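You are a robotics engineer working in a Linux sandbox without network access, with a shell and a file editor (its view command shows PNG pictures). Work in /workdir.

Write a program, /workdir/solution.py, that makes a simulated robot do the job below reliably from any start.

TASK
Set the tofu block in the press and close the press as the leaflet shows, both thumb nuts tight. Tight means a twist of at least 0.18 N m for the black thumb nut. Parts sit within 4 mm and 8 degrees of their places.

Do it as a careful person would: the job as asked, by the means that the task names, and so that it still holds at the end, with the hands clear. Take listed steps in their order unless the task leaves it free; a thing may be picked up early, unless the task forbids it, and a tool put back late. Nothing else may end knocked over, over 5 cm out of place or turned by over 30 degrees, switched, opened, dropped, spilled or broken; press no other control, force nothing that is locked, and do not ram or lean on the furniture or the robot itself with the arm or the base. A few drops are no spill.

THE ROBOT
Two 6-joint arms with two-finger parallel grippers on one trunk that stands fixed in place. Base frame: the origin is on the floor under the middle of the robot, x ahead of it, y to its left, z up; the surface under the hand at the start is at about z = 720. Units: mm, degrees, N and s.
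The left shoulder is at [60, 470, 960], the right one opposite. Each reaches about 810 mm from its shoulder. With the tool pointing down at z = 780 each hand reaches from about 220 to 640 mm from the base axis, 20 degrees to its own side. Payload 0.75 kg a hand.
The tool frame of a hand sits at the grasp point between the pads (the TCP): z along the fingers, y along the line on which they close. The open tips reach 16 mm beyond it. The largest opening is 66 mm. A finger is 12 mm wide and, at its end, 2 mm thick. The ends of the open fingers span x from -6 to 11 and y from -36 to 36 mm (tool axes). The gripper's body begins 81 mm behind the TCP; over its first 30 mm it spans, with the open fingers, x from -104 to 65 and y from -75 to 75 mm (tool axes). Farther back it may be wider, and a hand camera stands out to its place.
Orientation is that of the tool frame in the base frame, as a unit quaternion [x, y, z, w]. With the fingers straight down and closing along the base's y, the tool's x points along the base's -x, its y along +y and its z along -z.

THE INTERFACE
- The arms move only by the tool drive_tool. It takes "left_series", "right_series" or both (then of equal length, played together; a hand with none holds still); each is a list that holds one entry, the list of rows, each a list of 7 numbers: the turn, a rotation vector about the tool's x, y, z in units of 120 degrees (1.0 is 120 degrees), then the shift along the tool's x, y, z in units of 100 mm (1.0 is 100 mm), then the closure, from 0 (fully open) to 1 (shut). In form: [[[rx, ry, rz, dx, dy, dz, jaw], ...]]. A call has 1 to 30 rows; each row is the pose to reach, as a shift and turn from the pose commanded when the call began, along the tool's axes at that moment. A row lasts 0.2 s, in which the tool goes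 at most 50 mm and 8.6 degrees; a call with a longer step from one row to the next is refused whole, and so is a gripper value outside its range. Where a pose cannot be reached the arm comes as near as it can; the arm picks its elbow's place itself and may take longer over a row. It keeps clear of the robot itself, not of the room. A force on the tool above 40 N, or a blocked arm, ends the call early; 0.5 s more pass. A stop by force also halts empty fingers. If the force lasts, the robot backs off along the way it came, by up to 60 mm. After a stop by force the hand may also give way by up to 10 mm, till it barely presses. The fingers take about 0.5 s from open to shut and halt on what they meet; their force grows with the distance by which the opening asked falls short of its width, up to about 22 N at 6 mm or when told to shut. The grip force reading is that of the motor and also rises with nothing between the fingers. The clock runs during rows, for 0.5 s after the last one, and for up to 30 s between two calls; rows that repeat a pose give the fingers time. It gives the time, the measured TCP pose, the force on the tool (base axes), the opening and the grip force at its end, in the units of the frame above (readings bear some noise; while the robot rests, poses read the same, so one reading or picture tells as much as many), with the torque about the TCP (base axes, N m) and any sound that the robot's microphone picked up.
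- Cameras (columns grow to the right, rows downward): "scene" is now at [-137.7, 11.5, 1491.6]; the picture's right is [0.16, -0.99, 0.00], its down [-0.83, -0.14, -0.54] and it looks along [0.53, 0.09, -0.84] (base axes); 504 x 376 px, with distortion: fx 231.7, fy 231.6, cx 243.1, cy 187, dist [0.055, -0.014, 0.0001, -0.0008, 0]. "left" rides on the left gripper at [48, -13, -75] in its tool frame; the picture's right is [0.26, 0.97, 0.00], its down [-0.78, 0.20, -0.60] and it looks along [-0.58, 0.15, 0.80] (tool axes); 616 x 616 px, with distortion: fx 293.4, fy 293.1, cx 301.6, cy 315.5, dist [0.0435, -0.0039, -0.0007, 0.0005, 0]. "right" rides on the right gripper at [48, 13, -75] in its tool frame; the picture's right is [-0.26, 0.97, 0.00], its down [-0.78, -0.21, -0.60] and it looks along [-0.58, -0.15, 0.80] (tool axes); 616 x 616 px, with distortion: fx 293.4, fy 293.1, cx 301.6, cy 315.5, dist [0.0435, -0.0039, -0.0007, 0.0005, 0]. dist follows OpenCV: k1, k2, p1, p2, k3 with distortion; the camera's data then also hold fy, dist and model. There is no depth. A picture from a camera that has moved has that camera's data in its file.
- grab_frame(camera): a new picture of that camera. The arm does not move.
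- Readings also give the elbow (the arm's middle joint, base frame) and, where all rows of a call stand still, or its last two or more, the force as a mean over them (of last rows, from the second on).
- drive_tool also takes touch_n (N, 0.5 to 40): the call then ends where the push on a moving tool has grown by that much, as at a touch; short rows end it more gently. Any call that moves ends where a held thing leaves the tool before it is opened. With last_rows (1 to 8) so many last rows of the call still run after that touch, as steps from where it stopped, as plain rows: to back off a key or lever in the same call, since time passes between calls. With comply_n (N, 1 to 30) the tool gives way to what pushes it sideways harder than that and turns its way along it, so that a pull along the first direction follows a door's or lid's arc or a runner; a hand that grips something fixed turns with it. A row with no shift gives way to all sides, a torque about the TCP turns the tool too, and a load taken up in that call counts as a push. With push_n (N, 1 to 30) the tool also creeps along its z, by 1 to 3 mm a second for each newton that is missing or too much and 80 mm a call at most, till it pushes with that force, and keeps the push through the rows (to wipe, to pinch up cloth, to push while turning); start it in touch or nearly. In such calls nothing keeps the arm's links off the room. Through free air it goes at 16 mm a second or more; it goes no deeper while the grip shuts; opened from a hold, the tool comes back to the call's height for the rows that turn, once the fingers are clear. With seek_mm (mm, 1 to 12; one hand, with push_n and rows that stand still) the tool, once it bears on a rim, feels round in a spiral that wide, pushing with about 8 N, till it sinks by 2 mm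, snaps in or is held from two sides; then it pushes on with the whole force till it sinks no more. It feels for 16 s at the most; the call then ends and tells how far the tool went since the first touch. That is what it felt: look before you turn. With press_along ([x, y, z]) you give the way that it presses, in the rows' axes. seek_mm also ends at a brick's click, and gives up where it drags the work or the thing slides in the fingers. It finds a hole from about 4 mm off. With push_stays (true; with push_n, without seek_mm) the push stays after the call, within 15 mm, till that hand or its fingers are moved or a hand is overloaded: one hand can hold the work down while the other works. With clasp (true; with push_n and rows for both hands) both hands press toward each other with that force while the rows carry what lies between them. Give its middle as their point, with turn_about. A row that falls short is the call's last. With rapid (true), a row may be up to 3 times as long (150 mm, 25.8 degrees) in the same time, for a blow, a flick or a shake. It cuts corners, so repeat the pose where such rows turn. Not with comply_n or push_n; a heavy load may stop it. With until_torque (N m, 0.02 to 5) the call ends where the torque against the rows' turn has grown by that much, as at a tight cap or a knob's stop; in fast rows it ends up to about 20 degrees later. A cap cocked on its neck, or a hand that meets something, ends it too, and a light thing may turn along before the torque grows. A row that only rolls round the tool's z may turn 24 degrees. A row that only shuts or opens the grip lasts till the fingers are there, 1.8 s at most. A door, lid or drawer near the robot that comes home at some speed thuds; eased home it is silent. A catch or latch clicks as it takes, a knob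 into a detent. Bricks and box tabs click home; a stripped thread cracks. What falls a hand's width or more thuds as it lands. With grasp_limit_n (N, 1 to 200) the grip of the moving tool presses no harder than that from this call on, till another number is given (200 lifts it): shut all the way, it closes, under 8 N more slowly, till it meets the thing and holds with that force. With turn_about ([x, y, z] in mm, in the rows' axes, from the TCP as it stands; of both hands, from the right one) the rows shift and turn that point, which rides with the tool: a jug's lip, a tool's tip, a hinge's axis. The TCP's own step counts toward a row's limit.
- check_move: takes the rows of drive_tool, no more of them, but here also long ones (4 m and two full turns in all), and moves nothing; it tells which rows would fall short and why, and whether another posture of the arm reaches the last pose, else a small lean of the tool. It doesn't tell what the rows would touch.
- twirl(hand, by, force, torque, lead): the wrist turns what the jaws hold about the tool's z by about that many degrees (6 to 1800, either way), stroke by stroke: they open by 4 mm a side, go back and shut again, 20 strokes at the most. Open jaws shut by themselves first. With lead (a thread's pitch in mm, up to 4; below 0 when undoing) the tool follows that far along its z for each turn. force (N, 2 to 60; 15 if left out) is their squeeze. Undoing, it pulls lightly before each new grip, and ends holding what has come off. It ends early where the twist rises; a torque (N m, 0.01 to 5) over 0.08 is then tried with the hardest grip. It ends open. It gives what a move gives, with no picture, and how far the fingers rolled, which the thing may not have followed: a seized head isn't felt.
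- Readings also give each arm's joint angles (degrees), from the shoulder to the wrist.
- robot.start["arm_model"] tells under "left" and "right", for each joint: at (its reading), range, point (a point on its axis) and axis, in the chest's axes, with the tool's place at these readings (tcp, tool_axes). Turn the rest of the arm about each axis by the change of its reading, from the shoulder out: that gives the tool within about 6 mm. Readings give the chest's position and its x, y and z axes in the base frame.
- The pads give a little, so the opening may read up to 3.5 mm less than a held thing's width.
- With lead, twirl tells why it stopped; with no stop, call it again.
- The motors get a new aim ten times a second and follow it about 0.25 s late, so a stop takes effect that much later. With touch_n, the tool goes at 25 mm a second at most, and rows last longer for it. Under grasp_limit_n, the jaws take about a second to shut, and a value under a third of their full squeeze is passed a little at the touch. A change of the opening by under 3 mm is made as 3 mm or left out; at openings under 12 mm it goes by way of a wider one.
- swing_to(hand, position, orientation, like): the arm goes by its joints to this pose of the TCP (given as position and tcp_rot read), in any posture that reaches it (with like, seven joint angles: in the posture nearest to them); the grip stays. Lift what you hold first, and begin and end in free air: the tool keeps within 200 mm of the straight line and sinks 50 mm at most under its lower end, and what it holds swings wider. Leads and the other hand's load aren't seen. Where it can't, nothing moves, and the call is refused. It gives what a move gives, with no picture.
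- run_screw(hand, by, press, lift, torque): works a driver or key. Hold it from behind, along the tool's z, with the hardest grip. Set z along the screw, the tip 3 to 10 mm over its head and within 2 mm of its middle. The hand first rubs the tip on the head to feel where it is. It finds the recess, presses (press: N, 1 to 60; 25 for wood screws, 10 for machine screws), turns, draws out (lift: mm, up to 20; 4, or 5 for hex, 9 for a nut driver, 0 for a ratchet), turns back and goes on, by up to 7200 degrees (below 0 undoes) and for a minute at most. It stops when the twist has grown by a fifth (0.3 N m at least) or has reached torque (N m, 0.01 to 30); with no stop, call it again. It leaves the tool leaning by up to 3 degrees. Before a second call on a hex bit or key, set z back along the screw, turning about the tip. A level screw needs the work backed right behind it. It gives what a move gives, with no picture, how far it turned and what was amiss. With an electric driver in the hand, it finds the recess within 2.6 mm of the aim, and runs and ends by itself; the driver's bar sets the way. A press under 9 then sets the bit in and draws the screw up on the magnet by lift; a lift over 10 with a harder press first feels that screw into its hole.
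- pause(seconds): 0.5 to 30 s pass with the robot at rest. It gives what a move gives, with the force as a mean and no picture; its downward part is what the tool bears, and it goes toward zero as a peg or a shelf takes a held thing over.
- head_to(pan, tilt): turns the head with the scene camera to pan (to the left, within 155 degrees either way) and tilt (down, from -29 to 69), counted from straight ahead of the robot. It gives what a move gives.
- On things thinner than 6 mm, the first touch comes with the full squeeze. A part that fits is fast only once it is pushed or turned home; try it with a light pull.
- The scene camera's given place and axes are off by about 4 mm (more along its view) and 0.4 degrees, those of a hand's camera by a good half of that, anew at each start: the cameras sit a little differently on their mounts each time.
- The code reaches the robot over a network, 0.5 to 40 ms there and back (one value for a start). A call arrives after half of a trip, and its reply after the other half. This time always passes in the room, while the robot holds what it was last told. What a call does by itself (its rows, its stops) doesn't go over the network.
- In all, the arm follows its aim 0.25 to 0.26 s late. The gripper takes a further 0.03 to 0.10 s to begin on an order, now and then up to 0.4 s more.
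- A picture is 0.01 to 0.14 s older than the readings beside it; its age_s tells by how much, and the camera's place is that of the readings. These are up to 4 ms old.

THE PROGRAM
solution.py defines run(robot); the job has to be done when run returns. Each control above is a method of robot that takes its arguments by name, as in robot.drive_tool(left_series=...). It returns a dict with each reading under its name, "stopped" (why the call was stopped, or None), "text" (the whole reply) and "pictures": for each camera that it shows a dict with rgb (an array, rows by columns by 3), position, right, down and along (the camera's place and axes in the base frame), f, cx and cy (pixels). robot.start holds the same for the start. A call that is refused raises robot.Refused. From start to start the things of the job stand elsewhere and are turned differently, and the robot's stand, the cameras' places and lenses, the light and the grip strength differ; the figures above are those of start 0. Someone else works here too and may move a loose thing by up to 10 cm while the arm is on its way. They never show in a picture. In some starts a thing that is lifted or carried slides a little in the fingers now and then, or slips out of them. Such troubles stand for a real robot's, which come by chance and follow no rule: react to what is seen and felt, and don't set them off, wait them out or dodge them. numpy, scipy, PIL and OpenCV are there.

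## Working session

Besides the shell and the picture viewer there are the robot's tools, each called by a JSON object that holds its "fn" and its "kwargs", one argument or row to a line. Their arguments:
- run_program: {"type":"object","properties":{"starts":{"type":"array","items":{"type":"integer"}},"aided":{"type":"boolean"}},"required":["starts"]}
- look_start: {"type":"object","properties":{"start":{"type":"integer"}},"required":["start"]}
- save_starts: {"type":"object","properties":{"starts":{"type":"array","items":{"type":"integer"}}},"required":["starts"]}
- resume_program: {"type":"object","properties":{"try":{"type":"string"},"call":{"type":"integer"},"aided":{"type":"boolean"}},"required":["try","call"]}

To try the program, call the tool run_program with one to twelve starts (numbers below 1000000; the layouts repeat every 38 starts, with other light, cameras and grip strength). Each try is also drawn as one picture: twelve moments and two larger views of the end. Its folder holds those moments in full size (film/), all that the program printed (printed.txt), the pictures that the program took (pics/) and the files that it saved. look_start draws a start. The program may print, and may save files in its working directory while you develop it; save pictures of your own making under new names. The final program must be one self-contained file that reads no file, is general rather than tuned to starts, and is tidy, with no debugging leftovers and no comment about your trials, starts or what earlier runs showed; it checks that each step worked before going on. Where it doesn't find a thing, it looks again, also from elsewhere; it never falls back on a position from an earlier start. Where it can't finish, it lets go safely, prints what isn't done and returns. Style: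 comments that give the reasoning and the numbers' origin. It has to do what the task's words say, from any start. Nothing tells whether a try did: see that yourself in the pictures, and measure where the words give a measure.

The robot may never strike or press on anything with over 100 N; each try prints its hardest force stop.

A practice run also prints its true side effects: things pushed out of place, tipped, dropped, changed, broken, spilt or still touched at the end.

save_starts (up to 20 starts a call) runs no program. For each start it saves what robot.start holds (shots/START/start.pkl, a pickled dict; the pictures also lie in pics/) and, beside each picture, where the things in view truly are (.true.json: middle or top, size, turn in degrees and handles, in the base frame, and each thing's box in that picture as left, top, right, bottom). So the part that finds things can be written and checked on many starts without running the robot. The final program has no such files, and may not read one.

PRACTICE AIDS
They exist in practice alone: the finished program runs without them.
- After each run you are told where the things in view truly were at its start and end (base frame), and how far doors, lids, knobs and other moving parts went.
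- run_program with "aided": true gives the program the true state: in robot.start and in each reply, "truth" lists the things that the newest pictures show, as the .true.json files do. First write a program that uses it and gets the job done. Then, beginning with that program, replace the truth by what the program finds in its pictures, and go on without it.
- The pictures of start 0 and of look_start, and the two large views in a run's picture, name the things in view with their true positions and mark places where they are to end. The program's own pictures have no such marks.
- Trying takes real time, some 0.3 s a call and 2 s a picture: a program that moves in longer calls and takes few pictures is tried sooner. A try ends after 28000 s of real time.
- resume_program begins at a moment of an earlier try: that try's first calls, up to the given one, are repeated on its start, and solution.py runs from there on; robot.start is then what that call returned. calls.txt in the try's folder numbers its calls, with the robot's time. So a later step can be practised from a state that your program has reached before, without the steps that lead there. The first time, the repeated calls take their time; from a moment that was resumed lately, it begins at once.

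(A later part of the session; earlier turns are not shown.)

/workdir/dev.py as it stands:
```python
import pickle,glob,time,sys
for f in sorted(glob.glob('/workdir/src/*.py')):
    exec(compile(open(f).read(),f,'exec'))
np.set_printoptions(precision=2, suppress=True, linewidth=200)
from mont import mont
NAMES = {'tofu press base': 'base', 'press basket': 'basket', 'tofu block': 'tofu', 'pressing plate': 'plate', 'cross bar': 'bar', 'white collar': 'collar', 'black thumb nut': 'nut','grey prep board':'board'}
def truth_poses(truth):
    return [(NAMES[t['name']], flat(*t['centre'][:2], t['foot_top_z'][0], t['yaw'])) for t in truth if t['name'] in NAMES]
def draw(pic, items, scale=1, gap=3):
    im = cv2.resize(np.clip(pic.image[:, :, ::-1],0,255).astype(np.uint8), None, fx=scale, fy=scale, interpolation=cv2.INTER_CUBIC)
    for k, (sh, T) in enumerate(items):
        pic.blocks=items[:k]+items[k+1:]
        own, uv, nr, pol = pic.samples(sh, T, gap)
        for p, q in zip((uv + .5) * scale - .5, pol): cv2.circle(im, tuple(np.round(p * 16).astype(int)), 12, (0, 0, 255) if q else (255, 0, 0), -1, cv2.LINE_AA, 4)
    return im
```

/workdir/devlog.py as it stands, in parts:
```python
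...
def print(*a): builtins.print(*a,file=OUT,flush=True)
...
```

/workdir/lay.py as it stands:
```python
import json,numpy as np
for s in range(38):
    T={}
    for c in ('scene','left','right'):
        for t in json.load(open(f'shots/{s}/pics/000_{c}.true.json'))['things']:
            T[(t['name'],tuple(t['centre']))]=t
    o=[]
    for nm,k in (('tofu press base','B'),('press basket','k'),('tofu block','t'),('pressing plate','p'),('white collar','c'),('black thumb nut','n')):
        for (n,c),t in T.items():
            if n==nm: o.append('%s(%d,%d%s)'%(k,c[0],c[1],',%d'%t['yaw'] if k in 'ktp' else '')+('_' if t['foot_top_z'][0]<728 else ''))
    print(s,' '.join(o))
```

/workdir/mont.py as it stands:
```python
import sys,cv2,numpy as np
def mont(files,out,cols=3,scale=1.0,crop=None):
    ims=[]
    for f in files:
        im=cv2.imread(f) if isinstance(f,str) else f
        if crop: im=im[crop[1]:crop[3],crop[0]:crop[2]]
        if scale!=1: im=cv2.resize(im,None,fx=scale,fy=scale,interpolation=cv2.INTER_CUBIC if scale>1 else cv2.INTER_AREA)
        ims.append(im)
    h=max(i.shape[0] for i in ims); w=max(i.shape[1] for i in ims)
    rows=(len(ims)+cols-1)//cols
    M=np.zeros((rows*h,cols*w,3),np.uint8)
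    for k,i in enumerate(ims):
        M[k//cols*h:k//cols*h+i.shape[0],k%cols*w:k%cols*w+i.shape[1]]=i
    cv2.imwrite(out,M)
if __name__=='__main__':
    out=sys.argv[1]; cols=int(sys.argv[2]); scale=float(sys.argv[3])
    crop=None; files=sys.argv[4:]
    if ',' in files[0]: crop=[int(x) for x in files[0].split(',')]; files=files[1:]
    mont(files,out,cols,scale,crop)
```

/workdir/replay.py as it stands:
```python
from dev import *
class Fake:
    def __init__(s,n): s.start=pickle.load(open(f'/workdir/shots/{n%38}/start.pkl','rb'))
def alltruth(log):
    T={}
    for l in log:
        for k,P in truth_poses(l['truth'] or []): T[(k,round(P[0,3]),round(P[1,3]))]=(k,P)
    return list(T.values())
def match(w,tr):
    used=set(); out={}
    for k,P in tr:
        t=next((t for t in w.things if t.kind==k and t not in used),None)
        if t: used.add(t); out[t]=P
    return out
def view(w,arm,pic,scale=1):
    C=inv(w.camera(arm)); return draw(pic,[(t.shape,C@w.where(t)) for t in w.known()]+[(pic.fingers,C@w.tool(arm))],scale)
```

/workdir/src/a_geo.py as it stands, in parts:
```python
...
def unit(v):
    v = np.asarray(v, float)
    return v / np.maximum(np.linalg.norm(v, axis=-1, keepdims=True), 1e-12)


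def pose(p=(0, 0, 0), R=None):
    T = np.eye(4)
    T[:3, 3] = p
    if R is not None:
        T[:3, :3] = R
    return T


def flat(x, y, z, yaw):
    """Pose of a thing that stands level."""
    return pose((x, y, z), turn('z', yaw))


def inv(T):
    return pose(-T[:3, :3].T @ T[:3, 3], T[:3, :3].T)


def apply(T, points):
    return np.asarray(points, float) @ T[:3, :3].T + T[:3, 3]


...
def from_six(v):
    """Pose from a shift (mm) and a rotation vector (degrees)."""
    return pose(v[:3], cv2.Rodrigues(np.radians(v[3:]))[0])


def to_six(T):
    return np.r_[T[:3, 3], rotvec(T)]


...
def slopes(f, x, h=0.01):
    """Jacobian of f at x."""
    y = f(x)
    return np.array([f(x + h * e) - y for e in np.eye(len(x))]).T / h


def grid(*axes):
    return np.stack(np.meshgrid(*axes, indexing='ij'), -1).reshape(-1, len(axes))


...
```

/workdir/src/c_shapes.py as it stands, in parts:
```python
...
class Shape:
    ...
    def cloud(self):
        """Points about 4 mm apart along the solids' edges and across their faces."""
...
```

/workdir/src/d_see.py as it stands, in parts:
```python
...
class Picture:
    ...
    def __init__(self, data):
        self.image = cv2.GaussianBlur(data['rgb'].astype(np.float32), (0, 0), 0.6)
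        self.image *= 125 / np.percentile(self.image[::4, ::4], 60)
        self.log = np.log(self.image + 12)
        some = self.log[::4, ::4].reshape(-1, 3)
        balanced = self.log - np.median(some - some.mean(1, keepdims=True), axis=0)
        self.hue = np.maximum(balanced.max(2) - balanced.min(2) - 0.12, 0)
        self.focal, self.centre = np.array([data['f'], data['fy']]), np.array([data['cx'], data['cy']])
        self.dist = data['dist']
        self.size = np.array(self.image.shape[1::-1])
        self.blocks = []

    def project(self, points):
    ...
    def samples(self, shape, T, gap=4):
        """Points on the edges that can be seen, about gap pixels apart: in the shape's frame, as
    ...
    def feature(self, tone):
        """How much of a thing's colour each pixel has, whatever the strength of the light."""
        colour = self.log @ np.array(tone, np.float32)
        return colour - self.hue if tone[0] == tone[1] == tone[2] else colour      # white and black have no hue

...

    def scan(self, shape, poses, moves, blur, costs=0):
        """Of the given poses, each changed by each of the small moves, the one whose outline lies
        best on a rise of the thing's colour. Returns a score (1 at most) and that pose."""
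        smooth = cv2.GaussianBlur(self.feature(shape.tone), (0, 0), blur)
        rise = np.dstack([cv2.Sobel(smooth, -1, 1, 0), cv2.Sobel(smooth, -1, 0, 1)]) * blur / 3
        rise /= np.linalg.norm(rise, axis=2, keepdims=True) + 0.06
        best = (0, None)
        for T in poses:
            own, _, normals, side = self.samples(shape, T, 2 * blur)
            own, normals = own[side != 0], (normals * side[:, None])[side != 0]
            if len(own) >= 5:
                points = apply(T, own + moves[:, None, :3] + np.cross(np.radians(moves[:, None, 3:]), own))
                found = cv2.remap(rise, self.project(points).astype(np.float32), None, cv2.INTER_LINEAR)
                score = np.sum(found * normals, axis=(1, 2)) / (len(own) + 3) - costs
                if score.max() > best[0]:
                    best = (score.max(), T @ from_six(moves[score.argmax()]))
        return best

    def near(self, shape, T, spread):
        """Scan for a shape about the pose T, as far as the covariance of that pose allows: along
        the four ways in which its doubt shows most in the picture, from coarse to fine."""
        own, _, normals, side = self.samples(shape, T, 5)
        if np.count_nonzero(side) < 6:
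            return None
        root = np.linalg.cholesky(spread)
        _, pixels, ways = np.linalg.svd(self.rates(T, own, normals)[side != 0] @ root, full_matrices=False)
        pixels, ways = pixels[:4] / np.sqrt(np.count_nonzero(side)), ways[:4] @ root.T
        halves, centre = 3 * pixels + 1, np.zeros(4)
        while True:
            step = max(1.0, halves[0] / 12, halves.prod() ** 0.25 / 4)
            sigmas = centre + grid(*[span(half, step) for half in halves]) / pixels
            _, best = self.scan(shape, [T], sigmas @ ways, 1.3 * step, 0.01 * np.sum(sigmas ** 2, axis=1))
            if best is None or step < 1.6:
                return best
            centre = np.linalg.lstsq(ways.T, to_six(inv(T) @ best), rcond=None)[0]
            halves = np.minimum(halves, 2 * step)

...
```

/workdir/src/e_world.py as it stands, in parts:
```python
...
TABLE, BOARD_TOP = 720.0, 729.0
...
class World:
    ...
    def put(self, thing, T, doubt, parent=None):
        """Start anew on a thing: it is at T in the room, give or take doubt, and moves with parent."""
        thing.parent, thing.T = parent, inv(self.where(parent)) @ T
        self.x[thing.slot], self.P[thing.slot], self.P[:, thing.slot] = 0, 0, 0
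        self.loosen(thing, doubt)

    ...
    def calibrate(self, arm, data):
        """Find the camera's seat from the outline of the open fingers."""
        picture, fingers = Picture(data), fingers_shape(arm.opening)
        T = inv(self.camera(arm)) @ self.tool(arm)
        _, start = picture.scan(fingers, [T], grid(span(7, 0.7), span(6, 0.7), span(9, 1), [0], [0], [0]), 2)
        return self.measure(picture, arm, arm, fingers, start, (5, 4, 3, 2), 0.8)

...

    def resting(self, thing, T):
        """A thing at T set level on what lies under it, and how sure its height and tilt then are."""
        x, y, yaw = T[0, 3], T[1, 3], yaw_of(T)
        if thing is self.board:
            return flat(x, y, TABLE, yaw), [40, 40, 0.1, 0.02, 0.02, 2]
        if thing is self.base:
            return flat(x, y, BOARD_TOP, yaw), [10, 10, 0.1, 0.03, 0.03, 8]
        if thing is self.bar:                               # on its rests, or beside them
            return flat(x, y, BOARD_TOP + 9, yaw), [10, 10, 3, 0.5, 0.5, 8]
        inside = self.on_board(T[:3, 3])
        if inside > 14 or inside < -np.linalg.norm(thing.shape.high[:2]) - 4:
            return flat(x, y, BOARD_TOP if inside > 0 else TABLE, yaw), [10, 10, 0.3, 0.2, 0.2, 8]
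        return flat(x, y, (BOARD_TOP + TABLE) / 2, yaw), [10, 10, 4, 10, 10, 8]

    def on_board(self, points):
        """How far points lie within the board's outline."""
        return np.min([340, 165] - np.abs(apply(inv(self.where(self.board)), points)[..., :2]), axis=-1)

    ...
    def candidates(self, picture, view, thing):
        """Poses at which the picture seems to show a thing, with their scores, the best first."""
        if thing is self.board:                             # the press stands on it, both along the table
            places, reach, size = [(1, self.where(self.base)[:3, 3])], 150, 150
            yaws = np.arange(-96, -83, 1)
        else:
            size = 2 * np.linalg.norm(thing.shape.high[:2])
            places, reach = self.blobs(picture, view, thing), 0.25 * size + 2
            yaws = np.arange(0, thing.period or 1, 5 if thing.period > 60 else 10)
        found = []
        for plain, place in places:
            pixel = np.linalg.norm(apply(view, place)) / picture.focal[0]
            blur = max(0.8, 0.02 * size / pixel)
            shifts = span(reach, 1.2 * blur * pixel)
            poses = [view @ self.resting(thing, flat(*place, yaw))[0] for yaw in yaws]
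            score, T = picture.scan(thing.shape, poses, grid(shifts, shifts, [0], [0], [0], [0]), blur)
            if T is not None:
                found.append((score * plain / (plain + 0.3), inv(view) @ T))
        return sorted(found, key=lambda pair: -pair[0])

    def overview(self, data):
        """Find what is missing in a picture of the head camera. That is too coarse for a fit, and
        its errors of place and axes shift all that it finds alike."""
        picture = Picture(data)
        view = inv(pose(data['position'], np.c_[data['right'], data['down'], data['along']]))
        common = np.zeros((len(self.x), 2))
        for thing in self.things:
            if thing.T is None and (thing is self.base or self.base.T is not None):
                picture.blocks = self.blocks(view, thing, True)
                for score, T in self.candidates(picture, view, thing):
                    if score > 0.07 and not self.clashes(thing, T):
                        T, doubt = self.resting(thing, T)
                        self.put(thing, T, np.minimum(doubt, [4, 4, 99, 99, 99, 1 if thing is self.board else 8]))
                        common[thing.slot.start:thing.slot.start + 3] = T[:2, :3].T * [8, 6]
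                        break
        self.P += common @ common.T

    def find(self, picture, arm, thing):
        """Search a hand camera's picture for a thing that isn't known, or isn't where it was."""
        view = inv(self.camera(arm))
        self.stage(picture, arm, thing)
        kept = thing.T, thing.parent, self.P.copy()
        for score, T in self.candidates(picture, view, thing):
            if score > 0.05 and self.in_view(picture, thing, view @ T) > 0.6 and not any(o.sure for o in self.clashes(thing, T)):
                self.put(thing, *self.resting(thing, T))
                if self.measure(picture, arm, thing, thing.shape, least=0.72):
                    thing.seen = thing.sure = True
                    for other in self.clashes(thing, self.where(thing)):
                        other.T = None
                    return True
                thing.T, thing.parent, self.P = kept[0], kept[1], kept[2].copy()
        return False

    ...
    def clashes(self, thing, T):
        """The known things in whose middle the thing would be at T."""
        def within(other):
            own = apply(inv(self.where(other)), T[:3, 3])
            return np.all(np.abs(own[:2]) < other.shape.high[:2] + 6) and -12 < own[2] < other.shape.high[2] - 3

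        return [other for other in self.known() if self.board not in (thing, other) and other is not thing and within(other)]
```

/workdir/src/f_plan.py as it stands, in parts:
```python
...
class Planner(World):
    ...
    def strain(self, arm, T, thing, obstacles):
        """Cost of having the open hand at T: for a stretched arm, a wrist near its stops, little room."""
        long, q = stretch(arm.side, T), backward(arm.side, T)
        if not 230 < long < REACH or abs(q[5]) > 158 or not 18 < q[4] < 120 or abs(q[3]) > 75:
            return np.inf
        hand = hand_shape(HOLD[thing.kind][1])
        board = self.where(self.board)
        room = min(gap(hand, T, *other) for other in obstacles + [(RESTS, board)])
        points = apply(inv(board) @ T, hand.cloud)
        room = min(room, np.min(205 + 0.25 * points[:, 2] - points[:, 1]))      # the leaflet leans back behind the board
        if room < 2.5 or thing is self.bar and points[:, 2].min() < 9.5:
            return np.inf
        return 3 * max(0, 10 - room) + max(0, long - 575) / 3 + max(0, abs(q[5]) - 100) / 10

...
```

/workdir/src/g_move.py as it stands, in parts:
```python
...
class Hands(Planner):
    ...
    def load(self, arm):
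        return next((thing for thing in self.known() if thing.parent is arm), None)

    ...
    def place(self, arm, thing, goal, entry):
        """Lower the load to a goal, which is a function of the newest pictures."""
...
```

```bash
cd /workdir && cat runs/017_start13/out.txt; echo; cat runs/017_start15/out.txt
```

```text
cal True
  pic0 [7] l z1004 base0.89 boar0.44! bar0.97 plat0.97 tofu0.98 bask0.93 nut0.89 nut0.95
  pic1 [9] l z999 base0.70 boar0.65! bar0.97 plat0.85 nut0.87 nut0.90 coll0.66!
  pic2 [11] l z958 base0.93 boar0.98 bar0.80 plat1.00 bask0.80 nut0.79
  pic3 [13] l z969 base0.96 boar1.00 tofu0.97 bask0.92
  pic4 [15] l z986 base0.97 boar0.97 plat0.81 tofu0.98 bask0.93
cal True
  pic5 [19] r z1000 base0.75 boar0.72 bar1.00 plat0.95 tofu0.86 bask0.74 nut0.96 nut0.90 coll0.65
  pic6 [21] r z998 base0.85 boar0.70 bar0.85 plat0.94 tofu0.98 bask0.74 nut0.91 nut0.80 coll0.77 coll0.85
  pic7 [23] r z958 base0.97 boar0.98 bar0.76 plat0.61! nut0.92 nut0.83 coll0.95
  pic8 [25] r z969 base1.00 boar0.89 bar0.76 nut0.89
  pic9 [27] r z984 boar0.96 bar0.95 nut0.73 coll0.80 coll0.82
== checkpoint 0 call 27 t 37.9
basket (np.float64(2.590563600000067), 'left', array([-34.  ,  31.5 ,  42.75, 180.  ,  -0.  ,   0.  ]))
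  pic10 [30] l z859 base0.94 boar0.71 bask0.99 nut0.92
  pic11 [33] l z797 boar0.96 bask0.97
   settle [-0.46  0.58  0.23] z -1.4
   sink [-1.62 -0.21 -1.27] [0.6, 0.0, 1.1]
   gripped 2.1 21.8
  pic12 [38] l z792 base1.00 bask0.83 | held [ 0.1  0.   1.6 -0.   0.2 -0.2] rel [228.9 -35.1  21.9  28.7   0.9] true [228. -36.  22.  29.]
  pic13 [40] l z811 base0.98 boar0.68 plat1.00 bask0.83 | held [ 0.1 -0.   1.5 -0.2  0.1 -0.1] rel [ 1.4 -1.  40.6  0.2  0.2] true [ 1. -1. 41.  0.]
  pic14 [42] l z789 base1.00 boar0.71 plat1.00 bask0.98 | held [ 0.1 -0.   1.5 -0.2  0.  -0.2] rel [ 0.2  0.9 18.3  0.2  0.2] true [ 0.  1. 19.  0.]
   settle [-0.92  0.08  0.22] z -1.7
   settle [-0.86 -0.07  0.04] z -2.2
   settle [-0.95 -0.07  0.04] z -2.5
   settle [-0.27  0.5  -0.02] z -4.3
  pic15 [46] l z786 base0.99 boar0.71 bask0.99 | held [ 0.1 -0.   1.6 -0.3  0.  -0.1] rel [ 0.9  0.3 15.8  0.   0.4] true [ 1.  0. 17.  0.]
   settle [-0.34  0.71  0.03] z -4.5
   settle [-1.41  0.45  0.18] z -5.1
   settle [-0.62  0.91 -0.01] z -5.2
   settle [ 0.12 -0.06 -0.  ] z -5.0
   sink [-0.26  0.01  0.73] [-0.3, -0.1, 5.5]
  pic16 [51] l z777 base1.00 boar0.69 bask0.99 | held [ 0.1 -0.   1.5 -0.3 -0.  -0.2] rel [ 0.1  0.1  6.8 -0.1  0.6] true [0. 0. 8. 0.]
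  pic17 [55] l z831 base0.97 boar0.78 bar0.94 plat0.98 bask0.98 nut0.92 nut0.96 coll0.72 coll0.71
   placed [-0.17  0.26  0.53  0.09  0.02  0.03]
== checkpoint 1 call 55 t 70.7
tofu (np.float64(21.967893372594418), 'left', array([  2.  ,   0.  ,  30.75,   0.  , 180.  ,   0.  ]))
  pic18 [58] l z852 boar0.78 tofu0.78
  pic19 [61] l z790 boar0.48! tofu1.00
   settle [ 0.68 -0.24  0.7 ] z 1.6
   sink [ 2.16 -0.13  0.55] [0.7, -1.1, 1.4]
   gripped 45.9 6.7
  pic20 [66] l z791 boar0.34! tofu0.90 | held [-1.  -0.4 -0.6 -1.8  0.7 -0. ] rel [235.1 133.5  29.9 -41.    2.7] true [235. 134.  31. -41.]
   [67] drive_tool STOPPED: stopped in row 13 (left hand): the held thing left the tool; the commanded pose is now the measured one
   [67] sound ['heard: thud']

cal True
  pic0 [7] l z1002 base0.89 boar0.61! plat0.96 tofu0.97 bask0.94 nut0.65! nut0.94
  pic1 [9] l z997 base0.97 boar0.72 bar0.95 nut0.93 nut0.77 coll0.86
  pic2 [11] l z960 base0.96 boar0.97 bar0.87 plat0.97 tofu1.00 bask0.93 nut0.74 nut0.74
  pic3 [13] l z968 base0.97 boar1.00 plat0.99 bask0.98
  pic4 [15] l z985 base0.91 boar0.94 plat0.97 tofu1.00 bask0.98 coll1.00
cal True
  pic5 [19] r z1000 base0.81 boar0.74 bar0.99 plat0.91 tofu0.78 bask0.72 nut0.78 nut0.95 coll0.30!
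  pic6 [21] r z1001 base0.85 boar0.72 bar0.99 plat0.85 tofu0.94 bask0.76
  pic7 [23] r z960 base0.97 boar0.96 bar0.85 nut0.78 nut0.78
  pic8 [25] r z969 boar0.99 bar0.80
  pic9 [27] r z984 boar0.89 bar0.94
== checkpoint 0 call 27 t 39.5
basket (np.float64(2.590563599999875), 'left', array([-34.  , -31.5 ,  42.75, 180.  ,  -0.  ,   0.  ]))
  pic10 [31] l z861 base0.92 boar0.58! bar0.88 plat0.97 tofu1.00 bask0.98 nut0.94 nut0.97
  pic11 [34] l z799 base0.75 boar0.74 bar0.85 plat0.98 tofu1.00 bask0.97
   settle [-0.48 -0.71  0.  ] z 0.2
   sink [-0.47 -0.07 -1.62] [-1.0, -1.0, 1.4]
   gripped 1.9 28.4
  pic12 [39] l z797 boar0.77 plat0.98 tofu1.00 bask0.97 coll0.74 | held [ 0.1  0.1  1.7  0.7 -0.1  0.2] rel [211.2  50.8  26.2   0.5   0.3] true [211.  50.  27.   0.]
  pic13 [41] l z810 base0.99 boar0.99 bask0.97 nut0.89 | held [ 0.   0.1  1.7  0.6 -0.1  0.2] rel [-0.6  6.4 40.  -0.4  0.7] true [ 0.  6. 40. -1.]
  pic14 [43] l z786 base1.00 boar1.00 bask0.96 | held [ 0.   0.1  1.8  0.6 -0.1  0.2] rel [ 0.7  0.8 15.9  0.3  0.1] true [ 1.  1. 17.  0.]
   settle [-0.35  0.54  0.29] z -4.1
   settle [ 1.54 -1.21  0.33] z -4.4
   settle [ 0.16  0.89 -0.12] z -5.6
   settle [-1.34  0.69  0.25] z -5.8
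  pic15 [48] l z785 base1.00 boar1.00 bask0.96 | held [ 0.   0.1  1.8  0.6 -0.1  0.2] rel [ 0.3  1.2 14.6  0.2  0.5] true [ 1.  1. 15.  0.]
   settle [-0.73  0.15  0.23] z -5.5
   settle [0.01 0.68 0.  ] z -5.7
   sink [0.24 0.62 1.33] [-3.5, 3.5, 3.3]
  pic16 [51] l z777 base1.00 boar1.00 bask0.97 | held [ 0.2  0.1  1.7  0.5 -0.4  0.3] rel [0.8 0.6 7.3 0.1 0.8] true [1. 0. 8. 0.]
  pic17 [55] l z830 base0.98 boar0.80 bar0.90 bask0.97
   placed [ 0.39  0.19  0.37  0.28 -0.18 -0.1 ]
== checkpoint 1 call 55 t 74.8
tofu None
== checkpoint 2 call 55 t 74.8
plate (np.float64(4.285060848592758), 'left', array([ -2.  ,   0.  ,  25.75, 180.  ,  -0.  ,   0.  ]))
  pic18 [57] l z843 base0.94 bar0.98 plat0.99 bask0.93 nut0.88 nut0.90
  pic19 [60] l z779 base0.84 bar0.87 plat0.99 bask0.83 nut0.94 nut0.89
   settle [0.33 1.02 0.16] z -1.0
   sink [-0.03  0.53  0.73] [-0.2, -0.3, 1.1]
   gripped 15.0 28.5
  pic20 [65] l z785 bar0.95 plat0.98 bask0.83 nut0.88 | held [ 0.7 -0.1 -0.7 -0.1  0.  -0.3] rel [199.6 -49.   28.9 -29.2   0.1] true [199. -49.  30. -29.]
  pic21 [67] l z836 base0.99 boar0.85 plat0.74 bask0.97 nut0.88 | held [ 1.2 -0.1 -0.6  0.  -1.5 -0.3] rel [ 0.3  2.8 80.5 -0.1  1.8] true [ 0.  3. 81.  0.]
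  pic22 [69] l z816 base0.98 boar0.85 plat0.75 bask0.99 nut0.88 | held [ 0.9 -0.  -0.4  0.1 -1.6 -0.5] rel [-0.3  0.7 60.2 -0.1  0.4] true [ 0.  1. 59.  0.]
   settle [-0.51 -0.25  0.01] z 1.2
   sink [-0.    0.13  1.17] [0.8, 0.0, 0.2]
  pic23 [71] l z802 base0.99 boar0.88 plat0.84 bask0.97 | held [ 1.1  0.  -0.2  0.3 -2.1 -0.6] rel [ 0.1 -0.2 46.2 -0.2  0.7] true [ 0.  0. 45.  0.]
  pic24 [75] l z860 base0.93 boar0.76 bar0.70 plat0.61! bask0.54! nut0.32!
   placed [ 0.18 -0.38  1.2  -0.43 -0.59 -0.16]
== checkpoint 3 call 75 t 100.9
bar (np.float64(28.209266729818143), 'left', array([   4.58,   -0.  ,   13.2 , -176.07,    0.  ,   37.42]))
  pic25 [77] l z829 boar0.81 bar0.92
  pic26 [80] l z772 boar0.84 bar0.92
   settle [ 0.01  3.4  -0.12] z -0.2
   settle [ 1.98 -2.25  0.07] z 1.8
   settle [ 0.68 -1.36  0.13] z 1.4
   settle [-0.14 -1.38  0.03] z 0.8
   sink [-0.95  1.09 -1.67] [-3.8, 5.7, 1.3]
   gripped 28.8 27.7
  pic27 [89] l z770 boar0.95 bar0.93 | held [ 1.3  0.   2.2 -1.5  0.1  0.7] rel [-219.    55.1   30.1    0.1    3. ] true [-220.   54.   28.    0.]
  pic28 [91] l z879 base0.96 bar0.80 plat0.62! bask0.65 nut0.86! nut0.78! | held [ 1.2  0.   2.1 -1.6  0.   0.7] rel [ -0.1  -2.9 138.3   0.1   0.2] true [  0.  -3. 136.   0.]
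  pic29 [93] l z853 base0.97 bar0.81 plat0.65 bask0.83 nut0.83 nut0.82 | held [ 1.3  0.   2.1 -1.6  0.   0.7] rel [  0.1  -0.8 112.9   0.2   0.1] true [  0.  -1. 112.   0.]
   settle [0.92 0.05 0.24] z -1.1
   settle [-2.25 -0.48 -0.23] z -2.7
   settle [-1.05  1.12  0.13] z -3.7
   settle [-0.03 -0.08  0.03] z -3.4
  pic30 [97] l z851 base0.97 bar0.82 plat0.65 bask0.96 nut0.87 nut0.84 | held [ 1.3  0.   2.1 -1.6  0.   0.7] rel [  0.1  -0.1 110.3  -0.    0.1] true [  0.   0. 109.   0.]
   settle [0.13 0.09 0.05] z -3.7
   sink [ 0.75 -0.54  0.75] [0.4, -0.8, 0.4]
  pic31 [99] l z841 base0.99 bar0.87 plat0.75 bask0.99 nut0.93 nut0.87 | held [ 1.4  0.   2.2 -1.7 -0.1  0.7] rel [ -0.3  -0.5 100.4  -0.1   0.1] true [  0.  -1. 100.   0.]
   sink [ 0.22 -0.57  0.79] [1.6, -1.2, 1.0]
  pic32 [101] l z812 base0.99 boar0.90 bar0.92 plat0.45! bask0.88 nut0.28! | held [ 1.2  0.   2.1 -1.7  0.   0.7] rel [ 0.5  0.1 72.  -0.5  0.1] true [ 0.  0. 72.  0.]
  pic33 [105] l z869 base0.87 boar0.72 bar0.58! plat0.14! bask0.83 nut0.90
   placed [ 0.43  0.04 -0.93  0.09 -0.02 -0.4 ]
== checkpoint 4 call 105 t 136.8
collar (np.float64(41.81544839564506), 'right', array([ -2.57,   1.48,  18.1 ,  42.05, 156.95,  -6.66]))
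  pic34 [108] r z824 boar0.63 coll0.37!
```

```bash
cd /workdir && ls runs/017_start13 runs/017_start13/film; tail -12 runs/017_start13/calls.txt | cut -c1-250; for r in 014_start0 015_start1 016_start2 016_start6; do echo $r; grep -v "pic[0-9]" runs/$r/out.txt | grep -v settle | grep -v sink | head -30; done
```

```text
runs/017_start13:
calls.txt
ck_0.pkl
ck_1.pkl
film
film.png
log.pkl
out.txt
pics
printed.txt
solution.py

runs/017_start13/film:
00_0s.png
01_4s.png
02_18s.png
03_24s.png
04_36s.png
05_44s.png
06_57s.png
07_63s.png
08_76s.png
09_81s.png
10_95s.png
11_95s.png
56 75.9 s drive_tool
57 80.2 s drive_tool
58 80.2 s grab_frame
59 81.5 s drive_tool
60 83.4 s drive_tool
61 83.4 s grab_frame
62 84.7 s drive_tool
63 86.7 s drive_tool
64 89.2 s drive_tool
65 91.3 s drive_tool
66 91.3 s grab_frame
67 95.3 s drive_tool
014_start0
015_start1
016_start2
COMMAND 47
   gripped 48.2 3.6
48.0 3.7
48.0 3.7
COMMAND 45.5
   gripped 47.0 4.5
47.0 3.7
47.0 4.7
COMMAND 42
   gripped 44.0 7.4
44.2 7.4
44.2 7.5
016_start6
COMMAND 47
   [17] drive_tool STOPPED: stopped in row 2 (left hand): the held thing left the tool; the commanded pose is now the measured one
   gripped 46.2 5.6
46.2 5.9
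46.2 5.4
COMMAND 45.5
   gripped 46.7 4.9
46.7 5.4
46.7 5.0
COMMAND 41
   gripped 42.4 8.0
42.1 7.0
42.1 6.9grep: runs/014_start0/out.txt: No such file or directory
grep: runs/015_start1/out.txt: No such file or directory
```

View /workdir/runs/017_start13/film.png

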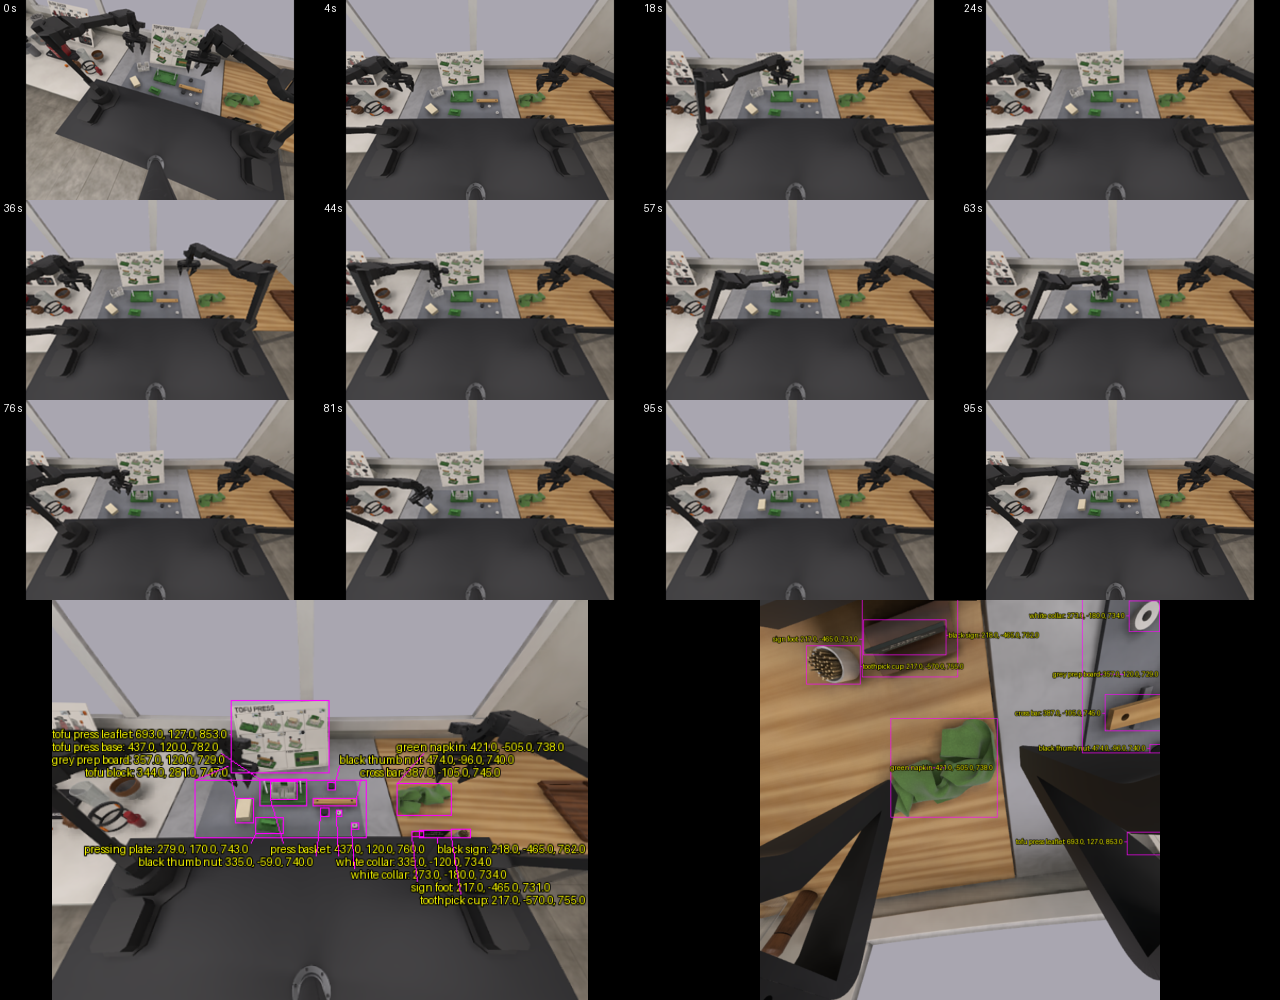

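```bash
cd /workdir && cat > ck.py <<'EOF'
from dev import *
for f in sys.argv[1:]:
    st=pickle.load(open(f,'rb')); print(f,st['n'])
    for d,p in st['things']:
        print('  ',d['kind'],p,d['sure'],None if d['T'] is None else to_six(d['T']).round(1))
EOF
python3 ck.py runs/017_start15/ck_0.pkl runs/017_start15/ck_1.pkl; python3 show.py 017_start15 2 1 "[9,12,24,34]"
```

```text
runs/017_start15/ck_0.pkl 27
   base None True [439.1 123.5 729.2   0.    0.   89.8]
   board None True [358.7 123.9 719.9   0.    0.  -90.2]
   bar None True [ 388.  -101.1  738.7   -0.    -0.    89.8]
   plate None True [487.8 323.6 728.6  -0.1   0.   60.5]
   tofu None True [283.6 261.3 728.9  -0.1  -0.1   1.4]
   basket None True [389.7 333.8 728.8   0.1  -0.   89.8]
   nut None True [302.4  -3.1 728.9   0.    0.    0.3]
   nut None True [282.7  57.1 728.6   0.   -0.   49.1]
   collar None True [267.4 180.4 728.7  -0.    0.    1. ]
   collar None True [ 280.1 -221.5  728.4    7.6   -2.2    3. ]
runs/017_start15/ck_1.pkl 55
   base None True [440.1 123.  729.4   0.    0.   89.8]
   board None True [359.7 123.3 719.8   0.    0.  -90.2]
   bar None True [ 389.3 -101.6  738.4   -0.1   -0.1   89.8]
   plate None True [488.7 323.2 728.6   0.    0.   60.6]
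   tofu None True [284.4 260.6 728.8  -0.   -0.1   1.5]
   basket 2 True [ 0.5  0.6  6.2  0.3 -0.2 -0.1]
   nut None True [303.6  -3.7 728.7  -0.    0.    0.5]
   nut None True [283.9  56.5 728.6   0.1  -0.   49.2]
   collar None True [268.3 179.6 729.   -0.   -0.    1.4]
   collar None True [ 281.5 -222.1  728.3    7.6   -2.3    2.9]
```

View /workdir/v/a.png

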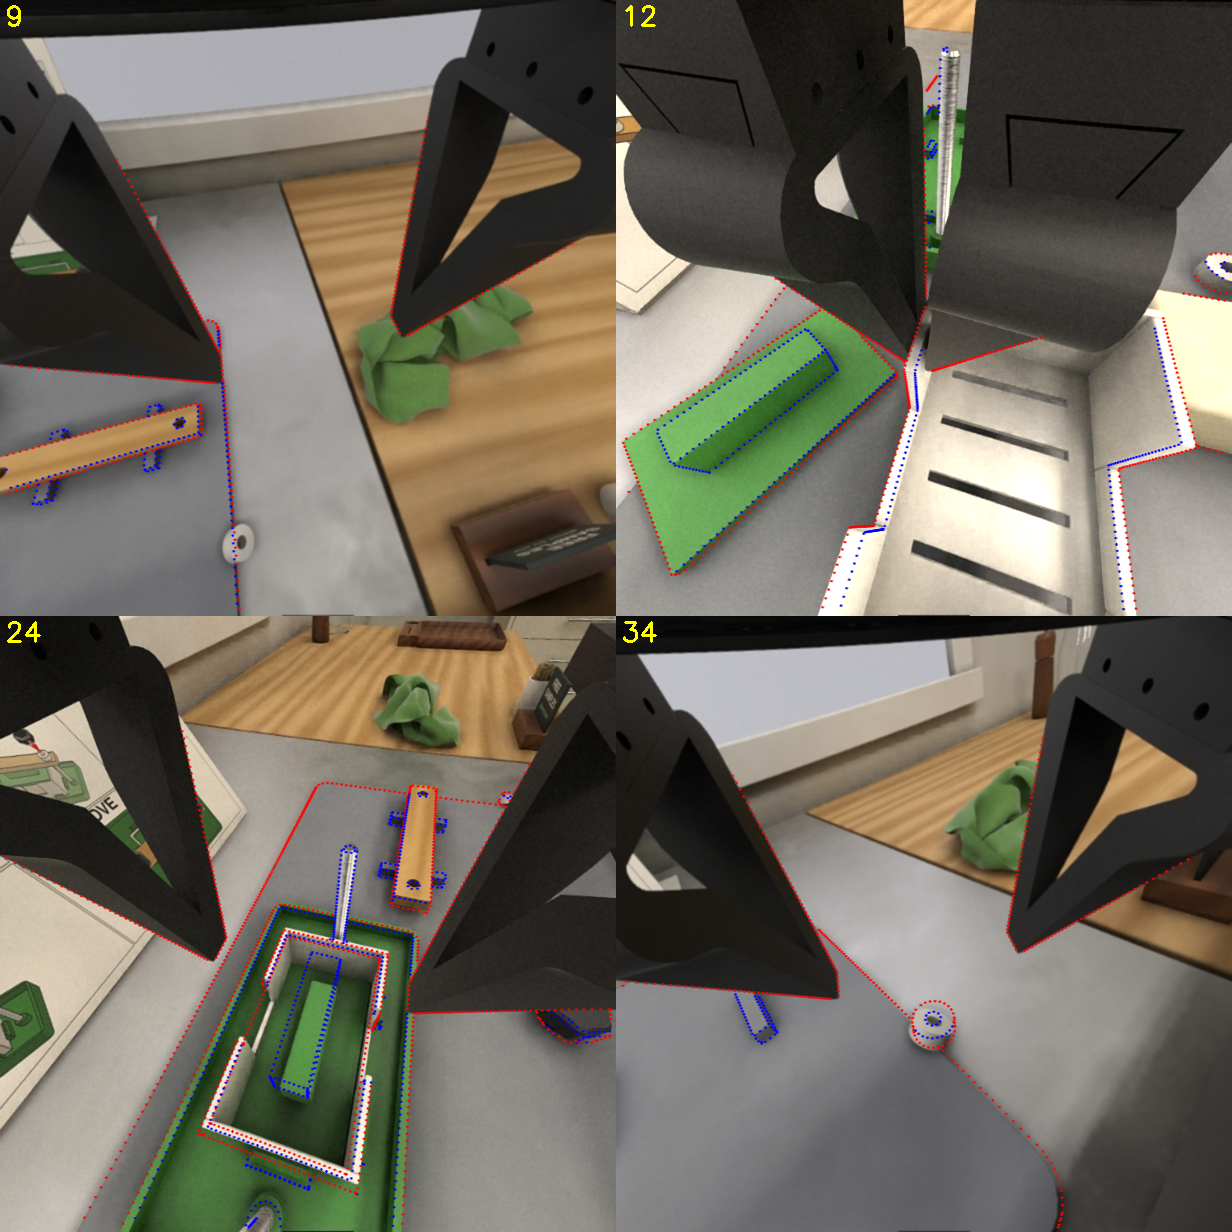

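```bash
cd /workdir && python3 lay.py
```

```text
0 B(487,20) k(526,248,97) t(319,313,51) p(298,106,-117) c(387,-370)_ c(361,-273) n(309,-34) n(294,-255)
1 B(487,20) k(459,257,-56) t(293,238,-109) p(358,57,-71) c(251,-188) c(362,-65) n(248,-290) n(359,-286)
2 B(487,20) k(492,259,-13) t(281,274,88) p(282,103,-20) c(502,159) c(360,-3) n(362,-184) n(252,-305)
3 B(587,20) k(602,281,-18) t(440,300,81) p(451,8,-159) c(358,44) c(575,-385)_ n(448,-146) n(372,-266)
4 B(487,70) k(525,265,-14) t(322,280,-90) p(298,176,0) c(274,-69) c(382,77) n(380,-77) n(537,-73)
5 B(587,20) k(512,295,-89) t(405,289,87) p(621,198,-68) c(356,-197) c(389,43) n(353,-317) n(488,-123)
6 B(487,20) k(484,286,-99) t(326,327,-128) p(304,128,12) c(257,229) c(346,-50) n(497,-193) n(355,-365)_
7 B(487,20) k(505,188,-175) t(281,240,58) p(419,324,72) c(379,-53) c(485,-163) n(268,-193) n(367,-358)_
8 B(587,20) k(584,305,59) t(428,157,-132) p(465,-31,110) c(353,-44) c(398,-181) n(363,-132) n(618,-226)
9 B(587,20) k(520,307,-122) t(388,291,68) p(415,20,28) c(407,-358)_ c(624,-166) n(452,-145) n(605,-227)
10 B(537,20) k(548,248,-101) t(349,290,-36) p(332,108,47) c(404,-52) c(537,-127) n(319,-84) n(323,-194)
11 B(537,20) k(487,230,-90) t(576,238,-101) p(364,194,108) c(287,-105)_ c(406,-195) n(437,-27) n(390,43)
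12 B(487,20) k(447,302,169) t(312,273,-54) p(336,91,59) c(282,-19) c(386,-282) n(256,-270) n(303,-109)
13 B(437,120) k(476,349,-61) t(300,356,-132) p(279,170,81) c(335,-120) c(273,-180) n(335,-59) n(474,-96)
14 B(487,20) k(453,253,-19) t(304,284,168) p(293,176,55) c(276,-130) c(512,-261) n(385,35) n(341,-288)
15 B(437,120) k(387,330,-90) t(281,257,-178) p(485,320,61) c(279,-225)_ c(265,176) n(281,53) n(301,-7)
16 B(587,20) k(384,311,-173) t(374,188,120) p(386,46,165) c(493,50) c(429,-355)_ n(383,-153) n(482,-210)
17 B(487,20) k(428,197,85) t(279,208,-5) p(308,73,-32) c(266,-57) c(265,-231) n(298,-278) n(513,-166)
18 B(487,70) k(474,321,123) t(309,250,-24) p(287,94,-136) c(279,4) c(388,138) n(497,-87) n(518,-164)
19 B(487,70) k(515,247,-47) t(337,264,-136) p(285,102,177) c(375,-218) c(276,-21) n(533,-126) n(272,30)
20 B(487,70) k(481,321,171) t(292,342,-76) p(276,192,-122) c(293,48) c(366,-12) n(496,-234) n(261,-41)
21 B(487,20) k(510,209,-49) t(386,322,-122) p(350,80,-172) c(285,-147) c(380,-93) n(306,-284) n(265,-216)
22 B(537,20) k(515,230,-94) t(408,234,-176) p(428,62,-98) c(574,-228) c(368,166) n(309,102) n(306,-90)
23 B(487,20) k(494,199,-101) t(364,244,30) p(359,68,-17) c(268,108) c(394,-48) n(378,-126) n(256,-2)
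24 B(537,20) k(543,291,9) t(371,202,-139) p(369,52,-111) c(327,-221) c(318,-359)_ n(550,-220) n(318,-51)
25 B(487,20) k(479,245,30) t(282,270,145) p(322,139,170) c(407,156) c(255,-186) n(263,-83) n(397,-40)
26 B(587,20) k(561,310,-83) t(386,302,14) p(384,98,-55) c(484,113) c(362,-122) n(382,-40) n(481,-200)
27 B(587,20) k(601,203,-40) t(392,285,123) p(418,-16,152) c(346,71) c(600,-247) n(358,-189) n(472,-366)_
28 B(537,20) k(537,293,-8) t(360,290,-113) p(341,91,50) c(421,-41) c(345,-186) n(294,-168) n(337,-250)
29 B(487,20) k(398,235,140) t(291,227,93) p(359,71,42) c(386,-143) c(511,-157) n(266,-17) n(517,-247)
30 B(587,20) k(542,208,11) t(404,242,35) p(393,69,-2) c(353,-222) n(367,6) n(446,-117)
31 B(487,20) k(472,212,-49) t(328,269,83) p(338,127,93) c(332,-202) c(379,-197) n(257,68) n(253,-75)
32 B(487,20) k(463,265,-139) t(311,323,91) p(366,140,-179) c(371,-155) c(499,-263) n(255,36) n(505,-213)
33 B(487,20) k(443,295,71) t(321,271,105) p(317,137,89) c(375,-290) c(259,-246) n(330,-392)_ n(248,69)
34 B(587,20) k(522,318,66) t(382,252,-134) p(396,138,4) c(352,-308) c(386,-234) n(417,-386)_ n(433,-86)
35 B(487,20) k(383,104,90) t(344,269,-93) p(301,70,-90) c(376,4) c(259,-61) n(341,-95) n(347,-236)
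36 B(587,-30) k(605,194,45) t(380,211,159) p(441,8,119) c(471,151) c(483,102) n(449,-300) n(357,-155)
37 B(437,70) k(475,312,0) t(296,315,92) p(282,92,-78) c(327,-86) c(466,207) n(228,-31) n(478,-74)
```

```bash
cd /workdir && python3 - <<'EOF'
import re
s=open('src/e_world.py').read()
a=s.index("    def resting(self"); b=s.index("    def on_board(self")
s=s[:a]+'''    def resting(self, thing, place, yaw):
        """The poses in which a thing may lie about a place, each with its doubt."""
        x, y = place[:2]
        if thing is self.board:
            return [(flat(x, y, TABLE, yaw), [4, 4, 0.1, 0.02, 0.02, 1])]
        if thing is self.base:
            return [(flat(x, y, BOARD_TOP, yaw), [8, 8, 0.1, 0.03, 0.03, 8])]
        if thing is self.bar:                               # on its rests, or beside them
            return [(flat(x, y, BOARD_TOP + 9, yaw), [8, 8, 3, 0.5, 0.5, 8])]
        outward = -unit(slopes(lambda p: self.on_board(p[None]), place)[0])
        over = -self.on_board(place)
        radius = np.max(apply(flat(0, 0, 0, yaw), thing.shape.cloud[thing.shape.cloud[:, 2] < 3]) @ outward)
        found = [(flat(x, y, z, yaw), [8, 8, 0.3, 0.2, 0.2, 8])
                 for z, fits in ((BOARD_TOP, over < 8), (TABLE, over > radius - 8)) if fits]
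        if -8 < over < radius + 8:                          # tipped over the board's edge, with its rim on the table
            sine = (BOARD_TOP - TABLE) / (radius + np.clip(over, 3, radius))
            tipped = from_six(np.r_[x, y, TABLE + radius * sine, np.cross([0, 0, 1], outward) * np.degrees(np.arcsin(sine))])
            found.append((tipped @ flat(0, 0, 0, yaw), [8, 8, 3, 6, 6, 8]))
        return found

'''+s[b:]
a=s.index("            poses = [view @ self.resting("); b=s.index("    def overview(self")
s=s[:a]+'''            moves = grid(shifts, shifts, [0], [0], [0], [0])
            scans = [(*picture.scan(thing.shape, [view @ T], moves, blur), doubt)
                     for yaw in yaws for T, doubt in self.resting(thing, place, yaw)]
            score, T, doubt = max(scans, key=lambda scan: scan[0])
            if T is not None:
                found.append((score * plain / (plain + 0.3), inv(view) @ T, doubt))
        return sorted(found, key=lambda candidate: -candidate[0])

'''+s[b:]
s=s.replace('''                for score, T in self.candidates(picture, view, thing):
                    if score > 0.07 and not self.clashes(thing, T):
                        T, doubt = self.resting(thing, T)
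                        self.put(thing, T, np.minimum(doubt, [4, 4, 99, 99, 99, 1 if thing is self.board else 8]))
''','''                for score, T, doubt in self.candidates(picture, view, thing):
                    if score > 0.07 and not self.clashes(thing, T):
                        self.put(thing, T, [4, 4, *doubt[2:]])
''')
s=s.replace('''        for score, T in self.candidates(picture, view, thing):
            if score > 0.05''','''        for score, T, doubt in self.candidates(picture, view, thing):
            if score > 0.05''').replace("self.put(thing, *self.resting(thing, T))","self.put(thing, T, doubt)")
s=s.replace("Poses at which the picture seems to show a thing, with their scores, the best first.","Score, pose and doubt of each place at which the picture seems to show a thing, the best first.")
open('src/e_world.py','w').write(s)
s=open('src/d_see.py').read()
a=s.index("    def scan(self"); b=s.index("    def near(self")
s=s[:a]+'''    def rise(self, tone, blur):
        """Which way a thing's colour rises at each pixel; of length 1 where it does so steeply."""
        key = (*tone, round(blur, 1))
        if key not in self.rises:
            smooth = cv2.GaussianBlur(self.feature(tone), (0, 0), blur)
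            rise = np.dstack([cv2.Sobel(smooth, -1, 1, 0), cv2.Sobel(smooth, -1, 0, 1)]) * blur / 3
            self.rises = {key: rise / (np.linalg.norm(rise, axis=2, keepdims=True) + 0.06)}
        return self.rises[key]

    def scan(self, shape, T, moves, blur, costs=0):
        """Of some small moves from the pose T, the one that lays the shape's outline best on a rise
        of its colour. Returns a score (1 at most) and the pose."""
        own, _, normals, side = self.samples(shape, T, 2 * blur)
        own, normals = own[side != 0], (normals * side[:, None])[side != 0]
        if len(own) < 5:
            return 0, None
        points = apply(T, own + moves[:, None, :3] + np.cross(np.radians(moves[:, None, 3:]), own))
        found = cv2.remap(self.rise(shape.tone, blur), self.project(points).astype(np.float32), None, cv2.INTER_LINEAR)
        score = np.sum(found * normals, axis=(1, 2)) / (len(own) + 3) - costs
        return (score.max(), T @ from_six(moves[score.argmax()])) if score.max() > 0 else (0, None)

'''+s[b:]
s=s.replace("self.scan(shape, [T], sigmas","self.scan(shape, T, sigmas").replace("        self.blocks = []\n","        self.blocks, self.rises = [], {}\n")
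open('src/d_see.py','w').write(s)
s=open('src/e_world.py').read()
s=s.replace("picture.scan(fingers, [T], grid","picture.scan(fingers, T, grid").replace("picture.scan(thing.shape, [view @ T], moves","picture.scan(thing.shape, view @ T, moves")
open('src/e_world.py','w').write(s)
s=open('src/f_plan.py').read()
s=s.replace("if room < 2.5 or thing","if room < 1 or thing").replace("return 3 * max(0, 10 - room) +","return 3 * max(0, 10 - room) + 15 * max(0, 2.5 - room) +")
open('src/f_plan.py','w').write(s)
EOF
cat t11.py; export OMP_NUM_THREADS=1 OPENBLAS_NUM_THREADS=1; time python3 t11.py 2>&1 | tail -30
```

```text
from replay import *
def errs(w,tr):
    s=''
    for t in w.things:
        if t.T is None: s+=f' {t.kind}:MISSING'; continue
        T=w.where(t); P=min((P for k,P in tr if k==t.kind),key=lambda P:np.linalg.norm(P[:3,3]-T[:3,3]))
        s+=' %s(%.0f %.0f %.0f %.0f)'%(t.kind[:4],*(T[:3,3]-P[:3,3]),wrap(yaw_of(T)-yaw_of(P),t.period or 1e-3))
    return s
def go(n):
    out=[]
    log=pickle.load(open(f'runs/011_start{n}/log.pkl','rb'))[0]
    w=World(Fake(n)); tr=alltruth(log); t0=time.time()
    w.overview(log[0]['pic'])
    out.append(errs(w,tr))
    for a in w.arms:
        L=[l for l in log if l['side']==a.side]
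        a.q=L[0]['q']; a.opening=L[0]['opening']; w.calibrate(a,L[0]['pic'])
        for i in range(5):
            l=L[i]; a.q=l['q']; pic=w.observe(a,l['pic']); seen=[t.seen for t in w.things]; w.review(pic,a)
            out.append(f'{a.side[0]}{i} '+' '.join(('%s%.2f'%(t.kind[:4],t.last[0]) if getattr(t,'last',None) else '')+('' if s_ else '+' if t.seen else '!') for t,s_ in zip(w.things,seen) if t.seen or getattr(t,'last',None)))
            if len(sys.argv)>1: cv2.imwrite(f'v/{n}{a.side[0]}{i}.png',cv2.rotate(view(w,a,pic,1.5),cv2.ROTATE_180))
    return f'{n} {time.time()-t0:.0f}s '+'\n'.join(out if len(sys.argv)>1 else out[:0])+'\n   '+errs(w,tr)
    return f'{n} {time.time()-t0:.0f}s '+' '.join('%.2f'%getattr(t,'score',0) for t in w.things)+'\n   '+errs(w,tr)
if __name__=='__main__':
    from multiprocessing import Pool
    for r in Pool(2).map(go,[int(a) for a in sys.argv[1:]] or (0,3,6,9,11,13,15,30,33,36)): print(r)
0 16s 
    base(-1 -5 0 -0) boar(-1 -5 -0 -0) bar(-2 -5 -1 -0) plat(-1 -4 -0 0) tofu(-0 -5 0 0) bask(-0 -5 -0 0) nut(-1 -4 -0 -0) nut(-1 -4 0 -1) coll(-2 -5 -0 -0) coll(-2 -4 -0 -0)
3 10s 
    base(-0 1 0 -0) boar(-1 2 -0 -0) bar(-1 2 -1 -0) plat(-1 1 -0 0) tofu(-1 2 -0 -0) bask(-1 2 -0 0) nut(-1 1 -0 -0) nut(-1 2 0 -0) coll(-1 1 -0 0) collar:MISSING
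6 11s 
    base(5 -2 0 -0) boar(5 -1 -0 -0) bar(4 -1 -0 -0) plat(6 -1 -0 -1) tofu(7 -1 0 -1) bask(6 -2 -0 -1) nut(2 -1 -0 -0) nut(3 -2 -0 -0) coll(4 -1 0 0) coll(6 -1 -0 -0)
9 9s 
    base(5 -2 0 -0) boar(4 -1 -0 -0) bar(4 -1 -0 -0) plat(4 -1 -0 -0) tofu(5 -1 -0 0) bask(5 -1 -0 0) nut(4 -1 -0 -2) nut(3 -2 -0 5) coll(3 -2 -0 -0) coll(3 -0 -0 0)
11 13s 
    base(-0 3 0 1) boar(-1 3 -0 1) bar(2 3 -1 1) plat(-3 1 0 1) tofu(-3 4 -0 0) bask(-3 3 0 1) nut(-1 2 -0 0) nut(0 2 -0 1) coll(2 2 -0 -0) coll(4 1 10 0)
13 10s 
    base(1 -3 0 -0) boar(1 -3 -0 -0) bar(0 -3 -0 -0) plat(1 -3 -0 -0) tofu(2 -2 -0 0) bask(2 -3 -0 -1) nut(0 -3 -0 -1) nut(0 -3 -0 -0) coll(0 -3 0 -0) coll(0 -2 -0 0)
15 9s 
    base(4 2 0 -0) boar(4 2 -0 -0) bar(3 2 -0 -0) plat(5 2 -0 -0) tofu(4 2 -0 -1) bask(5 2 -0 -0) nut(3 2 -0 -0) nut(3 2 -0 -1) coll(5 2 -0 -0) coll(2 6 10 0)
30 11s 
    base(-3 1 0 -0) boar(-3 1 -0 -0) bar(-3 1 -1 -0) plat(-3 1 -0 0) tofu(-3 1 -0 -0) bask(-3 2 0 -0) nut(-3 1 -0 -1) nut(-3 1 0 0) coll(-3 1 0 0) collar:MISSING
33 13s 
    base(-3 4 0 0) boar(-4 4 -0 0) bar(-3 4 -0 0) plat(-4 3 -0 0) tofu(-5 3 0 0) bask(-5 4 -0 0) nut(-2 4 0 0) nut(-4 2 0 1) coll(-2 3 -0 0) coll(-2 3 -0 -0)
36 9s 
    base(0 -1 0 -0) boar(-1 -1 -0 0) bar(-0 -1 -0 -0) plat(-0 -1 -0 -0) tofu(-0 -1 -0 -0) bask(-1 -1 -0 -0) nut(-0 -1 -0 3) nut(-1 -1 0 0) coll(-0 -1 -0 0) coll(-0 -1 -0 -0)
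real	1m4.892s
user	1m43.158s
sys	0m5.458s
```

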